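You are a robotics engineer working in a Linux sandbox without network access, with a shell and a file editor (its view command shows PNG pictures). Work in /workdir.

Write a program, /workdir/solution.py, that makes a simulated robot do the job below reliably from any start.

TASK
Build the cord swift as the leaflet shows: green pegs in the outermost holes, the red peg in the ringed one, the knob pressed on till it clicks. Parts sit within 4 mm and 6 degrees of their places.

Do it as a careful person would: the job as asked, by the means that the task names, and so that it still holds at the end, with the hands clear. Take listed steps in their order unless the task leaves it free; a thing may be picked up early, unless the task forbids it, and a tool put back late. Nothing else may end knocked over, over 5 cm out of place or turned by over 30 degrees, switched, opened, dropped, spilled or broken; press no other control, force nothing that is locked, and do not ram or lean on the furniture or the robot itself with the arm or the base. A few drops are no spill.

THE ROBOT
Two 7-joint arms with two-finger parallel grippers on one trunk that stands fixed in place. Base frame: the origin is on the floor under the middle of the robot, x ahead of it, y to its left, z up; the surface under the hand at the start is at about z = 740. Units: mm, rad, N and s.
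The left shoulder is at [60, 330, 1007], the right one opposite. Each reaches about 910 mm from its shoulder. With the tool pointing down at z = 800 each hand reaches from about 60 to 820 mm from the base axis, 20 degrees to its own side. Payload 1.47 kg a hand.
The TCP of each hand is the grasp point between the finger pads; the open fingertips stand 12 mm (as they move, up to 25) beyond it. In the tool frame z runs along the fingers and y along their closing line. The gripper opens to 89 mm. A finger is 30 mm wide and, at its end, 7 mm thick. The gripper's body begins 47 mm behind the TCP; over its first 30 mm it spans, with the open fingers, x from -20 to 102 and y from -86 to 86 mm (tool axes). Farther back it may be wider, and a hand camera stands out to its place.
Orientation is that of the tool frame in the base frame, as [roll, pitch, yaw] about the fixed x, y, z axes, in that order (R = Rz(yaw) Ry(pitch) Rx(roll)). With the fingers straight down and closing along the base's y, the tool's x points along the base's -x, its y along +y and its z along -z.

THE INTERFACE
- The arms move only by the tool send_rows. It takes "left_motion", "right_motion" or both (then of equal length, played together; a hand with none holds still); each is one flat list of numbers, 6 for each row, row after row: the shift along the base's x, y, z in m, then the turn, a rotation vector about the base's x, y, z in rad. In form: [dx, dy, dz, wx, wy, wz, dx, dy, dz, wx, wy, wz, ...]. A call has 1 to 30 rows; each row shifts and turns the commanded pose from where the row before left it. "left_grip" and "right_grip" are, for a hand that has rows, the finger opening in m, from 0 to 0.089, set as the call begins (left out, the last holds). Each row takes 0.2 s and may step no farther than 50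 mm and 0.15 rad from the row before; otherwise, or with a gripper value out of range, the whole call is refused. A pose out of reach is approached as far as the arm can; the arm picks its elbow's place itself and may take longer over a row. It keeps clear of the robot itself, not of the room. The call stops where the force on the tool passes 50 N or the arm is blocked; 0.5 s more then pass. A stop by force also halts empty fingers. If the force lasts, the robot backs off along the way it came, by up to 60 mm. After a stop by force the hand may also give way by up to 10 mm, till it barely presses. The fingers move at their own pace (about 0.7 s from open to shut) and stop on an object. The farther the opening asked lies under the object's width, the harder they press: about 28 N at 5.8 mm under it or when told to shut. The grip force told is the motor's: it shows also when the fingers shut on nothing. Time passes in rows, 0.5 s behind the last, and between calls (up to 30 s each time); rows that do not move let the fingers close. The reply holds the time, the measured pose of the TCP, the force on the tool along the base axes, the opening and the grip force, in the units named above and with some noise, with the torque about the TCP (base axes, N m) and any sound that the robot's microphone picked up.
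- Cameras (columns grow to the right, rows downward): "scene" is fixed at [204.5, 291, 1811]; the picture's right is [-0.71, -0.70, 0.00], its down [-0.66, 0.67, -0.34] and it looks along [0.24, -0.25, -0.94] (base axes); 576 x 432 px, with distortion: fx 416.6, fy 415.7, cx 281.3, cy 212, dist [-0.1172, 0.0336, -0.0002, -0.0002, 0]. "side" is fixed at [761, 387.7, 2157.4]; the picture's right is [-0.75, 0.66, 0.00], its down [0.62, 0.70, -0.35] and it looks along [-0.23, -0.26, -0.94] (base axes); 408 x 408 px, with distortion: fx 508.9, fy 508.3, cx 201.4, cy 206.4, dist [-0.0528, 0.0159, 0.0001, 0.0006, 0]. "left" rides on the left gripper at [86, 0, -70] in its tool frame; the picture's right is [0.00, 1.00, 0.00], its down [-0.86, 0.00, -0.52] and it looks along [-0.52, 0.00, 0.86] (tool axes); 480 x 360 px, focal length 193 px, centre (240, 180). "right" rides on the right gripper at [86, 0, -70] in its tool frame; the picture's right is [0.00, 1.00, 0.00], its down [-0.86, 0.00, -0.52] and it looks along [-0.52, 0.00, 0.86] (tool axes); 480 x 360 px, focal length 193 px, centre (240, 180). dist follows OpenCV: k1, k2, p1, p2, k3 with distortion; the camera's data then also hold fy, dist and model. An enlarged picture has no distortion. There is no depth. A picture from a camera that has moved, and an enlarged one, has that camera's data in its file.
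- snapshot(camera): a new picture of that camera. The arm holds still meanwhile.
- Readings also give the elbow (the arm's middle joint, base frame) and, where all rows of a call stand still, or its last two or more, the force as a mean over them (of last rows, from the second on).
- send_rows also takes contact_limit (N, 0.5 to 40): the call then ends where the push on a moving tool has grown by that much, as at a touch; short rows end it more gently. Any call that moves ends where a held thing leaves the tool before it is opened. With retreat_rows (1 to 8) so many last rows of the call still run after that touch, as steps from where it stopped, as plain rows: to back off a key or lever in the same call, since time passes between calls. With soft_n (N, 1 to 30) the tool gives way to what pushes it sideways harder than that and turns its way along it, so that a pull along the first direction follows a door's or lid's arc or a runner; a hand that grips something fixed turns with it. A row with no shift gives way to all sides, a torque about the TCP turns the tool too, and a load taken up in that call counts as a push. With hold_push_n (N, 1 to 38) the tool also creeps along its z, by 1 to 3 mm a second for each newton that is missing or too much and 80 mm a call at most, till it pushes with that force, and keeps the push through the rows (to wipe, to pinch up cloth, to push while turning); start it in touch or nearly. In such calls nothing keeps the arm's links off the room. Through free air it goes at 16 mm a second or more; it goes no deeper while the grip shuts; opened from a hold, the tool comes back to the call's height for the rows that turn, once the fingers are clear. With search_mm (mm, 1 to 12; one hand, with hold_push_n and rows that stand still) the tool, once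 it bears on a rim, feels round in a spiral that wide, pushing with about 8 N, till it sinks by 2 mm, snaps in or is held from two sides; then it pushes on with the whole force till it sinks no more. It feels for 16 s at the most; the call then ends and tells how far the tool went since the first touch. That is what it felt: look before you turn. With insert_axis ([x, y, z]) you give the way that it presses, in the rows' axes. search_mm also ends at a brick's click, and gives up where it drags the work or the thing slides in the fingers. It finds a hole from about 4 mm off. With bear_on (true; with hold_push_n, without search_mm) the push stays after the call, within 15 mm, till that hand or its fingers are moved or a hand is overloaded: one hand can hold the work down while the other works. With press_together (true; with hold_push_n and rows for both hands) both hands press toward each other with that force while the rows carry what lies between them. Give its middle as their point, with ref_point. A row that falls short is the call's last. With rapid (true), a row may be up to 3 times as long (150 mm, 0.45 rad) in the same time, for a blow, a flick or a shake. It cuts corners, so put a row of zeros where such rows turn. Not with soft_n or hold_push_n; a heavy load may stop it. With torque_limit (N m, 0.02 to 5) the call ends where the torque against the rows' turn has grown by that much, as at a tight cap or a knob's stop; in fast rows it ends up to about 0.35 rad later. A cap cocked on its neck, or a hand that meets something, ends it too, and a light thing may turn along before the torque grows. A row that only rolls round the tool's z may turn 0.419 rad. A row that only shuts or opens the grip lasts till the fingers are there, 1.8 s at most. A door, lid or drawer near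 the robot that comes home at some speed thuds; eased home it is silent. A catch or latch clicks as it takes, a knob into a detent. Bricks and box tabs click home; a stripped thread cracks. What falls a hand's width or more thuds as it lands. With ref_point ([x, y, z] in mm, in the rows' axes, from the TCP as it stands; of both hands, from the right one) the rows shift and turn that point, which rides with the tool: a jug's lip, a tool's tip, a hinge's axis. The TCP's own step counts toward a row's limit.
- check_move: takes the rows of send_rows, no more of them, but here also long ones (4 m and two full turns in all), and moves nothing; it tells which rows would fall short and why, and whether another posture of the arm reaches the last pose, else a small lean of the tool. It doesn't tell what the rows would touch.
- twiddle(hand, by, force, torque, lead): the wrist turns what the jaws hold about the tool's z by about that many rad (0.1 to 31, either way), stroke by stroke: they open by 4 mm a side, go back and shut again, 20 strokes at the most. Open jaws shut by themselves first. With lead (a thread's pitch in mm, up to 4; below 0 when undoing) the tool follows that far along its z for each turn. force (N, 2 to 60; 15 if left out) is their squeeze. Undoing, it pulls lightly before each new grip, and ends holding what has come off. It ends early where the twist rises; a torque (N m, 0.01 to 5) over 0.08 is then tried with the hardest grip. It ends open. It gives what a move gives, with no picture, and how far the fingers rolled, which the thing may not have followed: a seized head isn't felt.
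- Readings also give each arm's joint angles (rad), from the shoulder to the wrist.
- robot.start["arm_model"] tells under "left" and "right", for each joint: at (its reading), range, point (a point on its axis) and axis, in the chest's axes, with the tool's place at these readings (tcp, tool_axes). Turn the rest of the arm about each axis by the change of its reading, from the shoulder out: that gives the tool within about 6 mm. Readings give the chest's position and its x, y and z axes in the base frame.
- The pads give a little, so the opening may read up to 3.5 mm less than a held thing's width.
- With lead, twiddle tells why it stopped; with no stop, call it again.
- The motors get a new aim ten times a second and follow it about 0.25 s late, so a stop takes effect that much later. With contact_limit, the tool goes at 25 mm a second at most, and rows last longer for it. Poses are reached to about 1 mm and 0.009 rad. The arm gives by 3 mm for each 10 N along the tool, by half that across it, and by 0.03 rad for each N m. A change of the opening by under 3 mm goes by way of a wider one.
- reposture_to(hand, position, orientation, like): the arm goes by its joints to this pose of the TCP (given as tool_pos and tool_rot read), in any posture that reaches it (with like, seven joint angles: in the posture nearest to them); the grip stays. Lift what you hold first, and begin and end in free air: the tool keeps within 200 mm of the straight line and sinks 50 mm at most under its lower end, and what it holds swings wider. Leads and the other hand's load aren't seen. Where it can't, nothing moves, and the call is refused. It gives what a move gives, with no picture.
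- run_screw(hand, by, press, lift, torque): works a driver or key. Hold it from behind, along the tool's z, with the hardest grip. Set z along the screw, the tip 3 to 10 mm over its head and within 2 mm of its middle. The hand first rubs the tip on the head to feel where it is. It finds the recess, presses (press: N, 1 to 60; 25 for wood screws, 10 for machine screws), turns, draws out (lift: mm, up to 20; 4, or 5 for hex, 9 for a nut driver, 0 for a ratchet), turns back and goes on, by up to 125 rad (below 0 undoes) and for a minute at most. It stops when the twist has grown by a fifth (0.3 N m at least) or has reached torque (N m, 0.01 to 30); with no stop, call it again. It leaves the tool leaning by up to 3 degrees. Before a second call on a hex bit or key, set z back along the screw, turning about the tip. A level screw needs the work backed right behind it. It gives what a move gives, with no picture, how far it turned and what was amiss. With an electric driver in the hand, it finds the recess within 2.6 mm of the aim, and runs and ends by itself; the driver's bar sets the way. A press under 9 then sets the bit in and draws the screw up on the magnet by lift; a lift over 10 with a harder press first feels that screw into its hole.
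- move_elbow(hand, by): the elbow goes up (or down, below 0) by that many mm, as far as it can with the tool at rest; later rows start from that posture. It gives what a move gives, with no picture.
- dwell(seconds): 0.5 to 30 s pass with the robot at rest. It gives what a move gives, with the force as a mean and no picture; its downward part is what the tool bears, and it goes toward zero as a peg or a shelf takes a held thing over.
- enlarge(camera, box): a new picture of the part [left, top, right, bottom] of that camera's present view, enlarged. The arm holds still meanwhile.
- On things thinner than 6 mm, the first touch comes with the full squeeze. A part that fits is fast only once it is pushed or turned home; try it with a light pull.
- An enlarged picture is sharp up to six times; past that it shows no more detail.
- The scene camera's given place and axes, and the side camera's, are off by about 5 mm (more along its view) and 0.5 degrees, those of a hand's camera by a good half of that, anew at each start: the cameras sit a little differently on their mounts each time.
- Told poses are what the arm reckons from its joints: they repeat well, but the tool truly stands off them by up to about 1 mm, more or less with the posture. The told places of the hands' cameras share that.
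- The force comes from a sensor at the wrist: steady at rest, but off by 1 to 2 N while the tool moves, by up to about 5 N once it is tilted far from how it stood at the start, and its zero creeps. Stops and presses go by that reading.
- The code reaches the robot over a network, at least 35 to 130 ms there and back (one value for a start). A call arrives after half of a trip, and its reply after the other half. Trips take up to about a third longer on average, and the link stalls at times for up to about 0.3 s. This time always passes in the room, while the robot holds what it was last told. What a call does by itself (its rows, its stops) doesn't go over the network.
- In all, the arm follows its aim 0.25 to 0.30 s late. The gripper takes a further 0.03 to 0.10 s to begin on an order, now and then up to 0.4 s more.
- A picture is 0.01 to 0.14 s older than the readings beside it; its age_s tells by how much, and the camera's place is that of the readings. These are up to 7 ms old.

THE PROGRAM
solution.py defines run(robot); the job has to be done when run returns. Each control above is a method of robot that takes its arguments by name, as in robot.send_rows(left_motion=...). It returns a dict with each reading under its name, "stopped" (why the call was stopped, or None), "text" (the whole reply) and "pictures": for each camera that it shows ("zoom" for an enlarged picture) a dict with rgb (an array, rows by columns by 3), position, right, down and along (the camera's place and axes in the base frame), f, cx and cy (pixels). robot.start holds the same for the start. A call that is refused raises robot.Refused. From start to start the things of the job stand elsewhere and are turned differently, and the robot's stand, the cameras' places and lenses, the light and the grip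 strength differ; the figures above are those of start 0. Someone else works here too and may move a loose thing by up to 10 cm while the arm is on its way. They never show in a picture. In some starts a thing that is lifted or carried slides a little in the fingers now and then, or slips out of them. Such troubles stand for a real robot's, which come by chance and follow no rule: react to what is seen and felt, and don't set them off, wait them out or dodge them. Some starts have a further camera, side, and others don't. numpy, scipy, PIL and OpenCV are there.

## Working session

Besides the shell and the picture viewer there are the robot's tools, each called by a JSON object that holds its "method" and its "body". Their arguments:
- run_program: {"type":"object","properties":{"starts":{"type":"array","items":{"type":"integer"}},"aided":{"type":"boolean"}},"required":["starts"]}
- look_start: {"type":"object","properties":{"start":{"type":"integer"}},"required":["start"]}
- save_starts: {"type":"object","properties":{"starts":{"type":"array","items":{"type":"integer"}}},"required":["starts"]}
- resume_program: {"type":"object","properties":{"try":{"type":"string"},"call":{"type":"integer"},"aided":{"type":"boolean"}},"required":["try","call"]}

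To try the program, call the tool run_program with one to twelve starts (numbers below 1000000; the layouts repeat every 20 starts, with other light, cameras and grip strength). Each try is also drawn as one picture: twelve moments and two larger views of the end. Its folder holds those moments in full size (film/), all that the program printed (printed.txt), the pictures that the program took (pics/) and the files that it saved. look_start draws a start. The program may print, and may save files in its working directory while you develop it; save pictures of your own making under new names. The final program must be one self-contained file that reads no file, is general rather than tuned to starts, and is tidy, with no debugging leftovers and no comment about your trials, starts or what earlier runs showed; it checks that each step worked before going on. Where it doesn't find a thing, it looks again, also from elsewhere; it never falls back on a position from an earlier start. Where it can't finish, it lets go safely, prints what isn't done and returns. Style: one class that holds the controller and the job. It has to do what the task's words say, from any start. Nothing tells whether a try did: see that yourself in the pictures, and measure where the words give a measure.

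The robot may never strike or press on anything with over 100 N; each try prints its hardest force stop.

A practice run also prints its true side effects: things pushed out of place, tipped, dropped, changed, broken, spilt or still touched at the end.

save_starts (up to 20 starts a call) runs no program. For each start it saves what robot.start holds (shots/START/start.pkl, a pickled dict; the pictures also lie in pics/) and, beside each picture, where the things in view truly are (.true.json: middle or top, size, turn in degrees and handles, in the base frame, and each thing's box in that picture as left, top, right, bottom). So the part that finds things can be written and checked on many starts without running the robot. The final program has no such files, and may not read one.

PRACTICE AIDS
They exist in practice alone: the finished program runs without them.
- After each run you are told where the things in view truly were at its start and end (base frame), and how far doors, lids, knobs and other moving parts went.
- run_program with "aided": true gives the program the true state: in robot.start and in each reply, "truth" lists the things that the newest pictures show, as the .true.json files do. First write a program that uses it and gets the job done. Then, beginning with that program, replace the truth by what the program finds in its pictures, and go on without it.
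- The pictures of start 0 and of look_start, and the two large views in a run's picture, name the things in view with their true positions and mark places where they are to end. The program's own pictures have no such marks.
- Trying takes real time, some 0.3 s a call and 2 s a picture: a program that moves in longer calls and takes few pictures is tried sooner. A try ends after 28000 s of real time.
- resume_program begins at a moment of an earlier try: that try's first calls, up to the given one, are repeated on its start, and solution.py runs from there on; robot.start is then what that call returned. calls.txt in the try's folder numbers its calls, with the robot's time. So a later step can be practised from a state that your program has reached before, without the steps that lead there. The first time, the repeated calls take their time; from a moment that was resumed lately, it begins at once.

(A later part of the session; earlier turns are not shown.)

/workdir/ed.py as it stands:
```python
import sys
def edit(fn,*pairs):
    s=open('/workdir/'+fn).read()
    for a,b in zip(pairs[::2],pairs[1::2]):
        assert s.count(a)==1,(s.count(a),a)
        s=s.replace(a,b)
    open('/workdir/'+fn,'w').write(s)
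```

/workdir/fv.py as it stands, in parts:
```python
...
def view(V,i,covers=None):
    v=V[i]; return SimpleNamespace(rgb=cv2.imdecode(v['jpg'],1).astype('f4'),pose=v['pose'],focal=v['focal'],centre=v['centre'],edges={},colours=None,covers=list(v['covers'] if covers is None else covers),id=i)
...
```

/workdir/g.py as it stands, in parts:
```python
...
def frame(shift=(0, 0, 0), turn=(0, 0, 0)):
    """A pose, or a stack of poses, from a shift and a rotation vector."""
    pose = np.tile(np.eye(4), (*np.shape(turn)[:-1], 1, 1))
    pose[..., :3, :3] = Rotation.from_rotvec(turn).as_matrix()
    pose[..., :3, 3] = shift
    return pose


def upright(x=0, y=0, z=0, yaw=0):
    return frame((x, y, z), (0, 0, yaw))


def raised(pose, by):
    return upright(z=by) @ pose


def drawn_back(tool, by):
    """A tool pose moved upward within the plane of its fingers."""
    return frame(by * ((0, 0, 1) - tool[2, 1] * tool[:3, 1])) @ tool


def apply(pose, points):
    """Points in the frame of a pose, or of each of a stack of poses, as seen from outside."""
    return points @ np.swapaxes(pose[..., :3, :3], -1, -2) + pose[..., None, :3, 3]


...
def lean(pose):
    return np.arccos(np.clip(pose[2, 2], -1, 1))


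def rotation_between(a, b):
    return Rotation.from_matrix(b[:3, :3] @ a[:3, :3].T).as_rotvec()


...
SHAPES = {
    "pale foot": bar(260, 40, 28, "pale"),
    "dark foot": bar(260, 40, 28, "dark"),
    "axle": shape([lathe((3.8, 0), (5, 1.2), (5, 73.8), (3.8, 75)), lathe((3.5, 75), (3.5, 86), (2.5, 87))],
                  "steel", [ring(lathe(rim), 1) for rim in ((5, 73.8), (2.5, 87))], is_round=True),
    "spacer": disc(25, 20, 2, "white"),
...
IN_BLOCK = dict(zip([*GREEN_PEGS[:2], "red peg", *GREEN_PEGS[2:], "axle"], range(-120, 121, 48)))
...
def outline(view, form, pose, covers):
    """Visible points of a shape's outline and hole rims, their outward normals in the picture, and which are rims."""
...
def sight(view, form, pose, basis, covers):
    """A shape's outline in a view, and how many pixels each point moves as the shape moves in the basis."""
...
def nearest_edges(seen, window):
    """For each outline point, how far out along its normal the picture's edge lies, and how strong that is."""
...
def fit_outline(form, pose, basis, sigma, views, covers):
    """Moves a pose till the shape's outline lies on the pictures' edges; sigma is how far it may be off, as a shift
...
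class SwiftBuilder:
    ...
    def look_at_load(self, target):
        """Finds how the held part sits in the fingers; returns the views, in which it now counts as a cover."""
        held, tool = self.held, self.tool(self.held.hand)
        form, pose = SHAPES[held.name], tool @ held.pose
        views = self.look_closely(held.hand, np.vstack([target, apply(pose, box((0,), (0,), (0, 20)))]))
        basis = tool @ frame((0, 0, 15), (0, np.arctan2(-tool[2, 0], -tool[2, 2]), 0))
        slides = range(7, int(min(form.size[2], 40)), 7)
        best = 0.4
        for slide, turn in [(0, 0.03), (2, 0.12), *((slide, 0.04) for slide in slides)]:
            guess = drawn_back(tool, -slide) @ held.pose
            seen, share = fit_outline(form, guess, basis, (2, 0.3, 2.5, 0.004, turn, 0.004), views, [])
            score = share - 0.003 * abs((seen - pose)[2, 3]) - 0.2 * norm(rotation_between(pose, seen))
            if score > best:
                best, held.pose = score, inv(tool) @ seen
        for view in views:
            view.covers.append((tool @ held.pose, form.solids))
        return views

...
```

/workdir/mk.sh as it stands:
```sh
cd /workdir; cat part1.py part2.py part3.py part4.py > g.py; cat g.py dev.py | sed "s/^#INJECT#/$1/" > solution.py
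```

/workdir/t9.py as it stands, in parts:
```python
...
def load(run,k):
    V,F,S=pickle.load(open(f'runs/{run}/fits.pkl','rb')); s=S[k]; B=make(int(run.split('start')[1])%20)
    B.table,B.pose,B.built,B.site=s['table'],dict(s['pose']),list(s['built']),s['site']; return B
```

View /workdir/v/a.png

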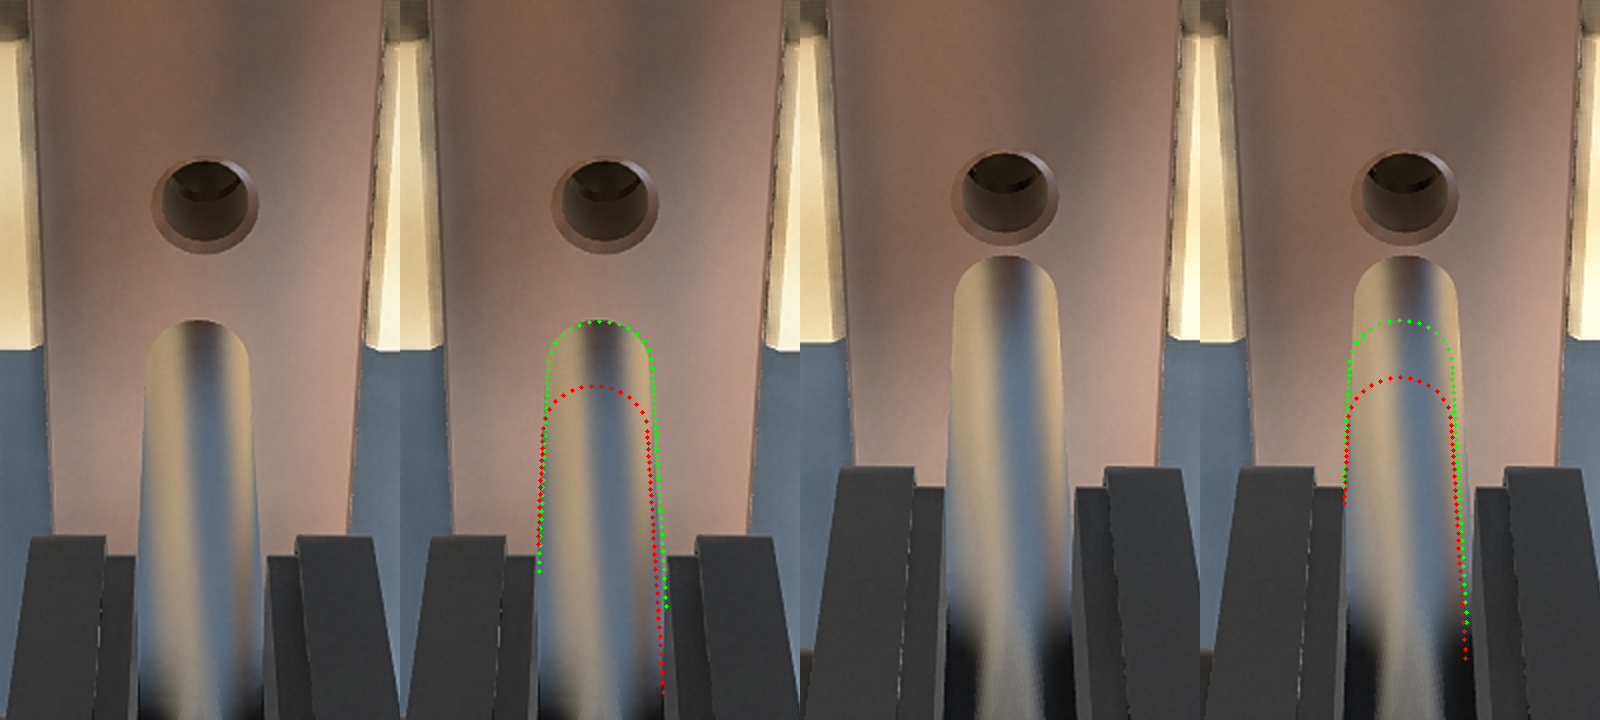

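```bash
cd /workdir; ls -d runs/*/fits.pkl | cut -d/ -f2 | cut -d_ -f1 | uniq -c | tr '\n' ' '; cat > q18.py <<'EOF'
# gather the in-hand looks: prior, hypotheses and truth
import sys,glob,pickle,numpy as np,fv,g as G
from off import NAMES
NAMES=dict(NAMES,**{'long green peg':'green peg'})
out=[]
for d in sys.argv[1:]:
    V,F,S=fv.load(d); k=0
    while k<len(F):
        f=F[k]
        if len(f['sigma'])==6 and f['sigma'][1]==0.3 and f['sigma'][4]==0.03 and f['name']!='other':
            grp=[f]; k+=1
            while k<len(F) and F[k]['sigma'][1]==0.3 and F[k]['sigma'][4]!=0.03: grp.append(F[k]); k+=1
            form=G.SHAPES[f['name']]; mid=(f['pose']@G.upright(z=form.size[2]/2))[:3,3]
            tr=[t for t in V[f['views'][0][0]]['truth'] or [] if NAMES.get(t['name'],'?') in f['name']]
            if not tr: continue
            t=min(tr,key=lambda t:G.norm(t['centre']-mid))
            out.append(dict(run=d,k=k-len(grp),name=f['name'],prior=f['pose'],basis=f['basis'],hyp=[(x['out'],x['share']) for x in grp],truth=t,views=[(dict(V[i],truth=None),c) for i,c in f['views']]))
        else: k+=1
pickle.dump(out,open('v/loads.pkl','wb')); print(len(out))
EOF
python3 q18.py $(ls -d runs/029_* runs/031_* runs/034_* runs/027_* runs/026_* 2>/dev/null | while read d; do [ -f $d/fits.pkl ] && echo $d; done); ls -la v/loads.pkl
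```

```text
      1 012       1 013      12 014       8 015       5 016       8 023       8 024       8 025       6 026       6 027       1 028      12 029       1 030      12 031       1 033       1 034 375
-rw-r--r-- 1 agent agent 170762452 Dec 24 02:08 v/loads.pkl
```

```bash
cd /workdir; cat > q19.py <<'EOF'
import sys,pickle,numpy as np,fv,g as G,cv2
from types import SimpleNamespace
np.set_printoptions(precision=1,suppress=True,linewidth=200)
L=pickle.load(open('v/loads.pkl','rb')); R=[]
for e in L:
    form=G.SHAPES[e['name']]; views=[fv.view([v],0,c) for v,c in e['views']]
    still=G.fit_outline(form,e['prior'],e['basis'],(.4,.3,.4,.004,.005,.004),views,[])
    R.append(dict({k:v for k,v in e.items() if k!='views'},still=still))
pickle.dump(R,open('v/loads2.pkl','wb'))
EOF
time python3 q19.py; cat > q20.py <<'EOF'
import pickle,numpy as np,g as G
np.set_printoptions(precision=1,suppress=True,linewidth=200)
R=pickle.load(open('v/loads2.pkl','rb'))
def sc(e,h): return h[1]-0.003*abs((h[0]-e['prior'])[2,3])-0.2*G.norm(G.rotation_between(e['prior'],h[0]))
for e in R:
    form=G.SHAPES[e['name']]; mid=lambda P:(P@G.upright(z=form.size[2]/2))[:3,3]
    b=max(e['hyp'],key=lambda h:sc(e,h)); c=np.array(e['truth']['centre'])
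    move=(b[0]-e['still'][0])[:3,3]
    if G.norm(move[:2])>1.3 or abs(move[2])>3: print(e['run'][5:],e['k'],e['name'][:9],f"best {sc(e,b):.2f} still {sc(e,e['still']):.2f} move",move,'err best',mid(b[0])-c,'still',mid(e['still'][0])-c,'tilt',e['truth']['tilt'],round(np.degrees(G.lean(b[0]))),round(np.degrees(G.lean(e['prior']))))
EOF
python3 q20.py
```

```text
026_start310 19 knob best 0.84 still 0.76 move [-5.5  0.2 -0.9] err best [-4.8  0.2 -1.5] still [-0.2  0.1  1.3] tilt 59 68 59
027_start314 48 knob best 0.87 still 0.66 move [-3.5  0.5  0. ] err best [-3.5  0.5  0.8] still [-0.4  0.   1.6] tilt 68 73 69
027_start315 82 knob best 0.84 still 0.77 move [-0.8 -1.4 -0.4] err best [-0.5 -1.7 -0.4] still [ 0.2 -0.6 -0.3] tilt 34 34 36
027_start316 66 knob best 0.96 still 0.52 move [ 1.1  1.2 -0.1] err best [ 0.2 -0.5 -0. ] still [-0.5 -1.5 -1.9] tilt 79 72 81
027_start317 65 knob best 0.80 still 0.81 move [ 0.  -2.3 -0.5] err best [ 0.6 -1.7 -0.5] still [ 0.6 -0.3 -0.4] tilt 24 22 26
027_start319 19 dark arm best 0.91 still 0.94 move [-1.4 -0.7 -0.7] err best [-1.7 -1.5  0.2] still [-0.2 -0.9  0.9] tilt 50 50 50
027_start319 96 knob best 0.93 still 0.83 move [ 0.1 -2.4 -0.6] err best [-0.4 -1.7 -0.1] still [-0.4 -0.1  0.2] tilt 19 16 20
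029_start408 42 dark foot best 0.97 still 0.89 move [ 1.2  1.2 -0.1] err best [-0.3  0.5 -0.9] still [-1.6 -0.8 -0.8] tilt 1 0 0
029_start408 70 pale arm best 0.83 still 0.48 move [-0.2  1.5 -4.7] err best [-0.3 -0.6  0.3] still [-0.5 -1.7  5. ] tilt 3 3 0
029_start408 78 dark arm best 0.87 still 0.47 move [  0.4  -2.  -10.5] err best [-0.6 -0.2 -0.6] still [-1.8  1.   9.9] tilt 8 7 0
029_start408 163 red peg best 0.96 still 0.91 move [-1.5 -0.8 -3.4] err best [-2.4 -1.  -3.7] still [-0.3  0.3 -0.4] tilt 0 1 0
029_start410 19 pale foot best 0.83 still 0.41 move [-0.9  1.1 -5.8] err best [ 0.1  1.4 -1.5] still [1.1 0.4 4.4] tilt 0 1 0
029_start411 145 red peg best 0.91 still 0.91 move [-2.  -0.5 -3.3] err best [-3.7 -0.4 -3. ] still [-1.   0.4  0.3] tilt 0 2 0
029_start412 40 axle best 0.88 still 0.63 move [-0.1 -0.4 -4.9] err best [ 0.4 -2.4 -4.7] still [ 0.4 -0.6  0.2] tilt 1 2 0
029_start412 134 green peg best 0.91 still 0.71 move [-0.2 -0.7 -3.2] err best [ 0.5 -0.  -3.1] still [0.4 0.2 0.1] tilt 0 1 0
029_start412 145 red peg best 0.94 still 0.81 move [-0.1 -1.3 -2.2] err best [ 0.7 -1.5 -2.3] still [ 0.6  0.3 -0.1] tilt 1 1 0
029_start413 42 axle best 0.82 still 0.75 move [-1.9  0.7 -6.7] err best [-2.7  1.1 -6.2] still [0.3 0.2 0.5] tilt 0 2 0
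029_start413 98 green peg best 0.93 still 0.84 move [-0.4 -0.6 -3.1] err best [-0.2 -0.5 -2.5] still [0.1 0.2 0.6] tilt 0 0 0
029_start415 77 collar best 0.92 still 0.33 move [ 0.3 -0.3 -3.2] err best [ 0.8 -0.4  0.1] still [ 0.5 -0.1  3.3] tilt 0 1 0
029_start416 42 dark foot best 0.82 still 0.76 move [-2.   0.5 -0.1] err best [-0.7  0.3  0.8] still [ 1.3 -0.1  0.9] tilt 1 0 1
029_start416 150 red peg best 0.99 still 0.95 move [-1.1 -0.7 -2. ] err best [-1.2 -1.  -1. ] still [ 0.2 -0.1  1. ] tilt 1 0 0
029_start417 17 knob best 0.94 still 0.93 move [-1.1  0.7 -0.5] err best [0.6 0.2 1.8] still [ 0.9 -0.1  2.3] tilt 0 4 0
029_start418 160 green peg best 0.96 still 0.77 move [-0.6 -1.2  1.6] err best [ 0.1  0.  -0.3] still [ 0.  -0.1 -1.9] tilt 2 2 0
029_start418 202 green peg best 0.87 still 0.76 move [-0.2 -0.5 -3.1] err best [-0.5 -0.2 -4.4] still [-0.2  0.1 -1.4] tilt 0 0 0
029_start418 213 red peg best 0.98 still 0.83 move [-1.7 -1.6 -3.5] err best [-0.6 -2.2 -2.8] still [ 1.3 -0.1  0.7] tilt 1 1 0
029_start419 68 dark arm best 0.91 still 0.85 move [-0.7 -1.2 -0.3] err best [-0.7 -0.2 -0.3] still [0.1 1.  0. ] tilt 1 0 0
031_start410 62 dark arm best 0.92 still 0.51 move [ 0.7  0.5 -4.7] err best [ 0.4 -0.4 -0.9] still [-0.6 -0.6  3.8] tilt 3 2 0
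031_start410 129 red peg best 0.89 still 0.75 move [ 0.4 -2.  -3.4] err best [ 1.5 -2.7 -3. ] still [ 0.6 -0.   0.4] tilt 0 1 0
031_start414 79 dark arm best 0.88 still 0.54 move [-1.3 -0.1 -5.8] err best [-0.3 -0.4 -0.8] still [0.7 0.1 5. ] tilt 4 3 0
031_start414 146 red peg best 0.99 still 0.83 move [-0.  -1.3 -2.1] err best [-1.  -3.2 -2.1] still [-0.8 -1.3  0. ] tilt 0 1 0
031_start418 68 dark arm best 0.92 still 0.44 move [-0.9  1.6 -6.4] err best [-1.6  0.2 -0.9] still [-0.6 -0.9  5.5] tilt 4 4 0
031_start500 130 red peg best 0.94 still 0.97 move [-1.3 -1.4 -3. ] err best [-1.9 -1.8 -2.9] still [-0.2  0.1  0.1] tilt 0 1 0
031_start501 19 dark arm best 0.90 still 0.59 move [-1.  1. -5.] err best [-0.9  0.1 -0.1] still [-0.1 -0.8  4.8] tilt 2 1 0
031_start503 41 axle best 0.85 still 0.90 move [-1.2 -0.7 -3.2] err best [-0.7 -1.3 -2.8] still [-0.2 -1.   0.4] tilt 0 1 0
031_start503 72 pale arm best 0.77 still 0.65 move [ 1.3 -0.1 -5.8] err best [ 1.3  1.5 -2.7] still [0.4 2.  3.1] tilt 3 3 0
031_start503 103 green peg best 0.89 still 0.87 move [-1.  -0.3 -5.4] err best [-0.6 -0.7 -5.3] still [ 0.1 -0.2  0.1] tilt 0 0 0
031_start504 68 dark arm best 0.91 still 0.50 move [-1.3  0.4 -6.4] err best [ 0.4 -0.   0.1] still [ 1.1 -0.8  6.6] tilt 4 4 0
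031_start504 135 red peg best 0.91 still 0.95 move [-2.5 -1.3 -4.4] err best [-2.  -1.3 -4.2] still [1.  0.4 0.2] tilt 0 1 0
031_start505 62 dark arm best 0.89 still 0.51 move [ 0.9 -0.1 -5.6] err best [-0.4 -0.9 -0.8] still [-1.4 -1.1  4.8] tilt 3 2 0
031_start506 24 dark arm best 0.92 still 0.76 move [-1.6 -0.1 -1.8] err best [-1.2 -0.1 -1.2] still [0.4 0.1 0.6] tilt 0 0 0
031_start507 61 pale arm best 0.89 still 0.89 move [0.7 1.2 0.1] err best [ 0.1  0.2 -0.6] still [-0.6 -1.  -0.7] tilt 0 0 0
031_start507 136 red peg best 0.93 still 0.78 move [-1.7 -0.5 -2.8] err best [-2.6 -0.8 -2.3] still [-0.3 -0.3  0.5] tilt 0 1 0
034_start1001 41 axle best 0.72 still 0.90 move [-4.3 -2.2  4.3] err best [-2.6 -2.6  5.5] still [ 0.8 -0.8  1.2] tilt 0 1 0
034_start1001 50 axle best 0.54 still 0.59 move [-15.3  -7.5 -13. ] err best [-12.7  -6.7 -11. ] still [-4.1 -2.9  2.6] tilt 1 10 0
034_start1001 59 axle best 0.63 still 0.53 move [1.7 0.8 0.7] err best [-10.5  -5.6 -12. ] still [-11.3  -6.  -12.6] tilt 11 2 0
034_start1001 68 axle best 0.84 still 0.36 move [11.4 -7.7 -0.6] err best [ -0.7  -0.5 -12.4] still [-10.1   5.8 -11.8] tilt 9 2 1
034_start1001 90 axle best 0.91 still 0.88 move [ 1.7 -1.7  4.1] err best [-2.6  1.5 -2.9] still [-3.6  2.4 -7. ] tilt 0 1 0
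034_start1001 162 green peg best 0.89 still 0.87 move [-0.7 -0.4 -4.1] err best [ 0.2 -1.1 -4.8] still [ 0.7 -0.6 -0.6] tilt 0 0 0
034_start1001 184 red peg best 0.92 still 0.92 move [-0.5 -1.7 -3.8] err best [ 0.1 -2.2 -4.7] still [ 0.5  0.1 -0.9] tilt 0 1 0
real	0m47.309s
user	1m17.349s
sys	0m1.327s
```

```bash
cd /workdir; cat > q21.py <<'EOF'
import sys,pickle,numpy as np,fv,g as G,cv2,collections
np.set_printoptions(precision=2,suppress=True,linewidth=200)
L=pickle.load(open('v/loads.pkl','rb')); R=pickle.load(open('v/loads2.pkl','rb')); D=collections.defaultdict(list)
for e,r in zip(L,R):
    if e['name'] not in G.IN_BLOCK or e['truth']['tilt']>1 or G.lean(e['prior'])>.03: continue
    form=G.SHAPES[e['name']]; P=r['still'][0]
    if abs((P@G.upright(z=form.size[2]/2))[2,3]-e['truth']['centre'][2])>1.5: continue
    v=fv.view([e['views'][1][0]],0,e['views'][1][1])
    pts,_,_=G.outline(v,form,P,[]); s=G.sight(v,form,P,e['basis'],[]); sh,st=G.nearest_edges(s,6); z=G.apply(G.inv(P),pts)[:,2]; mm=sh/s.scale
    for tag,m in (('pin',(z>4)&(z<15)),('body',(z>30)&(z<70))):
        a,b=[m&(st>0)&(s.normal[:,0]*k>.9) for k in(1,-1)]
        if a.sum()>3 and b.sum()>3: D[e['name'].rstrip(' 1234'),tag].append((np.median(mm[a])+np.median(mm[b]))/2)
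    m=(z<2)&(st>0)&(s.normal[:,1]<-.8)
    if m.sum()>2: D[e['name'].rstrip(' 1234'),'tip'].append(np.median(mm[m]))
    D[e['name'].rstrip(' 1234'),'scale'].append(np.median(s.scale))
for k,v in sorted(D.items()): print(k,len(v),np.percentile(v,[10,25,50,75,90]))
EOF
python3 q21.py
```

```text
('axle', 'body') 3 [-0.1  -0.08 -0.05  0.03  0.07]
('axle', 'pin') 21 [-0.13 -0.11 -0.03  0.07  0.09]
('axle', 'scale') 25 [5.23 5.25 5.47 5.6  6.48]
('axle', 'tip') 25 [-0.03 -0.01  0.02  0.05  0.08]
('green peg', 'body') 89 [-0.09 -0.06 -0.04  0.    0.08]
('green peg', 'pin') 57 [-0.13 -0.1  -0.07 -0.02  0.  ]
('green peg', 'scale') 89 [4.73 4.84 4.95 5.06 5.12]
('green peg', 'tip') 86 [-0.12 -0.11 -0.06 -0.02  0.01]
('red peg', 'pin') 22 [-0.25 -0.1  -0.07 -0.01  0.04]
('red peg', 'scale') 22 [5.49 5.63 5.73 5.79 5.81]
('red peg', 'tip') 22 [-0.13 -0.11 -0.08 -0.05 -0.02]
```

```bash
cd /workdir; cat > q22.py <<'EOF'
import os; os.environ['OMP_NUM_THREADS']=os.environ['OPENBLAS_NUM_THREADS']='1'
import sys,pickle,numpy as np,fv,g as G,cv2,collections
from g import *
cv2.setNumThreads(1)
L=pickle.load(open('v/loads.pkl','rb')); R=pickle.load(open('v/loads2.pkl','rb')); S=[]; cnt=collections.Counter()
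for e,r in list(zip(L,R))[::-1]:
    if e['name'] not in IN_BLOCK or e['truth']['tilt']>1 or lean(e['prior'])>.03: continue
    form=SHAPES[e['name']]; P=r['still'][0]; n=e['name'][0]
    if abs((P@upright(z=form.size[2]/2))[2,3]-e['truth']['centre'][2])>1.5: continue
    cnt[n]+=1
    if n=='a' or n=='g' and cnt[n]%6==0 or n=='r' and cnt[n]%2==0: S.append((e,P))
del L
H={'old0':(2,2.5,.03),'oldT':(2,2.5,.12),'still':(.4,.4,.005),'slide':(.4,2.5,.005),'tilt':(.4,.4,.08)}
def work(i):
    e,P=S[i]; form=SHAPES[e['name']]; views=[fv.view([v],0,c) for v,c in e['views']]; B=e['basis']; out=[]
    for case,(dz,t,dx) in dict(none=(0,0,0),s4=(4,0,0),s11=(11,0,0),tp=(0,.06,0),tm=(0,-.13,0),mix=(3,.05,0),dx=(0,0,1.2)).items():
        prior=raised(B@frame((dx,0,0),(0,t,0))@inv(B)@(e['prior'] if case=='none' else P),dz); res={}
        def fit(key,s,sg): res[key,s]=fit_outline(form,raised(prior,-s),B,(sg[0],.3,sg[1],.004,sg[2],.004),views,[])
        for k,sg in H.items(): fit(k,2*(k=='oldT'),sg)
        for s in (7,14,21): fit('oldS',s,(2,2.5,.04)); fit('slide',s,H['slide'])
        out.append(dict(i=i,run=e['run'],name=e['name'],case=case,P=P,prior=prior,res=res))
    return out
if __name__=='__main__':
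    import multiprocessing as mp
    print(len(S))
    with mp.Pool(2) as p: O=sum(p.map(work,range(len(S)),1),[])
    pickle.dump(O,open('v/loads3.pkl','wb'))
EOF
time timeout 560 python3 q22.py
cat > q23.py <<'EOF'
import pickle,numpy as np
from g import *
O=pickle.load(open('v/loads3.pkl','rb'))
def pick(o,keys,bonus,a=.003,b=.2):
    c=[(h[1]-a*abs((h[0]-o['prior'])[2,3])-b*norm(rotation_between(o['prior'],h[0]))+bonus*(k[0]=='still'),i,h[0]) for i,(k,h) in enumerate(o['res'].items()) if k[0] in keys]
    s,_,Q=max(c); return Q if s>.4 else o['prior']
for tag,keys,bonus in (('old',('old0','oldT','oldS'),0),('old+still',('old0','oldT','oldS','still'),.1),('1dof',('slide','tilt'),0),('1dof+still',('slide','tilt','still'),0),('1dof+still.05',('slide','tilt','still'),.05),('1dof+still.1',('slide','tilt','still'),.1)):
    print(tag)
    for n in 'agr':
        row=''
        for case in ('none','dx','s4','s11','tp','tm','mix'):
            E=np.array([(pick(o,keys,bonus)-o['P'])[:3,3] for o in O if o['case']==case and o['name'][0]==n]); xy=norm(E[:,:2],axis=1)
            row+=f' {case} {np.median(xy):.1f}/{xy.max():.1f}/z{np.abs(E[:,2]).max():.0f}/{((xy>2.5)|(np.abs(E[:,2])>4)).sum()}'
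        print('  ',n,len(E),row)
EOF
python3 q23.py
```

```text
50
old
   a 25  none 0.6/1.7/z4/2 dx 0.5/1.3/z6/1 s4 0.7/2.0/z6/1 s11 0.9/3.9/z6/2 tp 0.3/1.5/z6/2 tm 0.7/13.0/z11/7 mix 0.5/1.7/z6/2
   g 14  none 0.1/0.8/z4/1 dx 0.1/0.7/z4/0 s4 0.2/0.5/z3/0 s11 0.3/0.8/z3/0 tp 0.2/0.8/z4/0 tm 0.2/0.5/z3/0 mix 0.2/0.6/z3/0
   r 11  none 1.0/2.7/z5/1 dx 1.4/2.2/z4/0 s4 1.2/2.4/z4/0 s11 1.3/2.3/z4/0 tp 1.4/2.6/z4/1 tm 0.7/3.2/z4/1 mix 1.5/3.1/z6/1
old+still
   a 25  none 0.0/1.3/z4/1 dx 0.3/0.7/z6/1 s4 0.8/2.0/z6/1 s11 0.4/1.9/z11/9 tp 0.3/1.5/z6/2 tm 0.7/9.5/z9/7 mix 2.1/2.4/z6/1
   g 14  none 0.0/0.0/z0/0 dx 0.1/0.2/z0/0 s4 1.5/1.7/z4/0 s11 0.3/0.8/z3/0 tp 0.2/0.8/z4/0 tm 0.2/0.5/z3/0 mix 0.3/3.0/z3/3
   r 11  none 0.0/1.3/z2/0 dx 0.3/2.2/z4/0 s4 1.6/1.9/z3/0 s11 1.3/2.3/z4/0 tp 1.4/2.6/z4/1 tm 0.7/4.5/z4/1 mix 1.5/3.1/z6/1
1dof
   a 25  none 0.2/1.2/z3/0 dx 0.6/1.7/z3/0 s4 0.4/2.5/z4/0 s11 0.3/4.9/z11/1 tp 0.3/3.1/z5/4 tm 0.2/7.3/z12/3 mix 1.8/2.6/z6/4
   g 14  none 0.1/1.0/z3/0 dx 0.1/0.5/z1/0 s4 0.2/1.9/z4/0 s11 0.2/0.6/z1/0 tp 0.0/0.1/z0/0 tm 0.0/0.1/z0/0 mix 1.3/1.4/z3/0
   r 11  none 0.1/0.8/z1/0 dx 0.2/0.6/z1/0 s4 0.3/2.6/z4/1 s11 0.2/0.8/z1/0 tp 0.1/2.5/z4/0 tm 0.1/0.1/z0/0 mix 1.4/2.2/z3/0
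1dof+still
   a 25  none 0.2/1.2/z3/0 dx 0.4/1.7/z3/0 s4 0.4/2.5/z4/0 s11 0.3/4.9/z11/1 tp 0.3/3.1/z5/4 tm 0.2/7.4/z12/3 mix 1.8/2.6/z5/3
   g 14  none 0.0/1.0/z3/0 dx 0.1/0.2/z1/0 s4 0.2/1.9/z4/0 s11 0.2/0.6/z1/0 tp 0.0/0.1/z0/0 tm 0.0/0.1/z0/0 mix 1.3/1.4/z3/0
   r 11  none 0.0/0.8/z1/0 dx 0.2/0.6/z1/0 s4 0.3/1.9/z3/0 s11 0.2/0.8/z1/0 tp 0.1/2.5/z4/0 tm 0.1/0.1/z0/0 mix 1.8/2.1/z3/0
1dof+still.05
   a 25  none 0.0/1.1/z1/0 dx 0.4/1.5/z3/0 s4 0.5/2.5/z4/0 s11 0.2/4.9/z11/5 tp 0.3/3.1/z5/4 tm 0.2/7.4/z12/3 mix 2.1/2.4/z3/0
   g 14  none 0.0/0.0/z0/0 dx 0.1/0.2/z0/0 s4 1.4/1.6/z4/0 s11 0.2/0.6/z1/0 tp 0.0/0.1/z0/0 tm 0.0/0.1/z0/0 mix 1.3/1.4/z3/0
   r 11  none 0.0/0.8/z1/0 dx 0.2/0.4/z1/0 s4 0.5/1.9/z3/0 s11 0.2/0.8/z1/0 tp 0.1/2.5/z4/0 tm 0.1/0.1/z0/0 mix 2.0/2.1/z3/0
1dof+still.1
   a 25  none 0.0/0.0/z0/0 dx 0.3/1.1/z1/0 s4 0.5/2.4/z4/0 s11 0.2/4.9/z11/9 tp 0.3/3.1/z5/4 tm 0.2/9.0/z12/4 mix 2.1/2.4/z3/0
   g 14  none 0.0/0.0/z0/0 dx 0.1/0.2/z0/0 s4 1.5/1.7/z4/0 s11 0.2/0.6/z1/0 tp 0.0/0.1/z0/0 tm 0.0/0.1/z0/0 mix 1.9/3.0/z3/6
   r 11  none 0.0/0.8/z1/0 dx 0.3/0.4/z1/0 s4 1.6/1.9/z3/0 s11 0.3/0.8/z11/1 tp 0.1/2.5/z4/0 tm 0.1/0.1/z0/0 mix 2.0/2.1/z3/0
real	1m35.413s
user	3m5.493s
sys	0m0.460s
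```

```bash
cd /workdir; python3 - <<'EOF'
from ed import edit
edit('part4.py',
'''        slides = range(7, int(min(form.size[2], 40)), 7)
        best = 0.4
        for slide, turn in [(0, 0.03), (2, 0.12), *((slide, 0.04) for slide in slides)]:
            guess = drawn_back(tool, -slide) @ held.pose
            seen, share = fit_outline(form, guess, basis, (2, 0.3, 2.5, 0.004, turn, 0.004), views, [])
            score = share - 0.003 * abs((seen - pose)[2, 3]) - 0.2 * norm(rotation_between(pose, seen))
            if score > best:
                best, held.pose = score, inv(tool) @ seen
''','''        slides = range(0, int(min(form.size[2], 40)), 7)
        if held.name in IN_BLOCK:  # a rod that has both slid and tilted looks just like one that has done neither
            guesses = [*((slide, 0.4, 2.5, 0.005) for slide in slides), (0, 0.4, 0.4, 0.08)]
        else:
            guesses = [*((slide, 2, 2.5, 0.035) for slide in slides), (2, 2, 2.5, 0.12)]
        best = 0.4
        for slide, across, along, turn in guesses:
            guess = drawn_back(tool, -slide) @ inv(tool) @ pose
            seen, share = fit_outline(form, guess, basis, (across, 0.3, along, 0.004, turn, 0.004), views, [])
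            score = share - 0.003 * abs((seen - pose)[2, 3]) - 0.2 * norm(rotation_between(pose, seen))
            if score > best:
                best, held.pose = score, inv(tool) @ seen
''')
edit('part4.py','# a rod that has both slid and tilted looks just like one that has done neither','# on a rod, a slide and a tilt can cancel in the picture, so only one is allowed')
EOF
sh mk.sh "INJECT={'pale foot':.1,'dark foot':.15,'axle':.2,'spacer':.2,'pale arm':.15,'dark arm':.15,'collar':.25,'knob':.3,'green peg':.1,'red peg':.2}"; awk 'length>120' g.py
```

```text
(no output)
```

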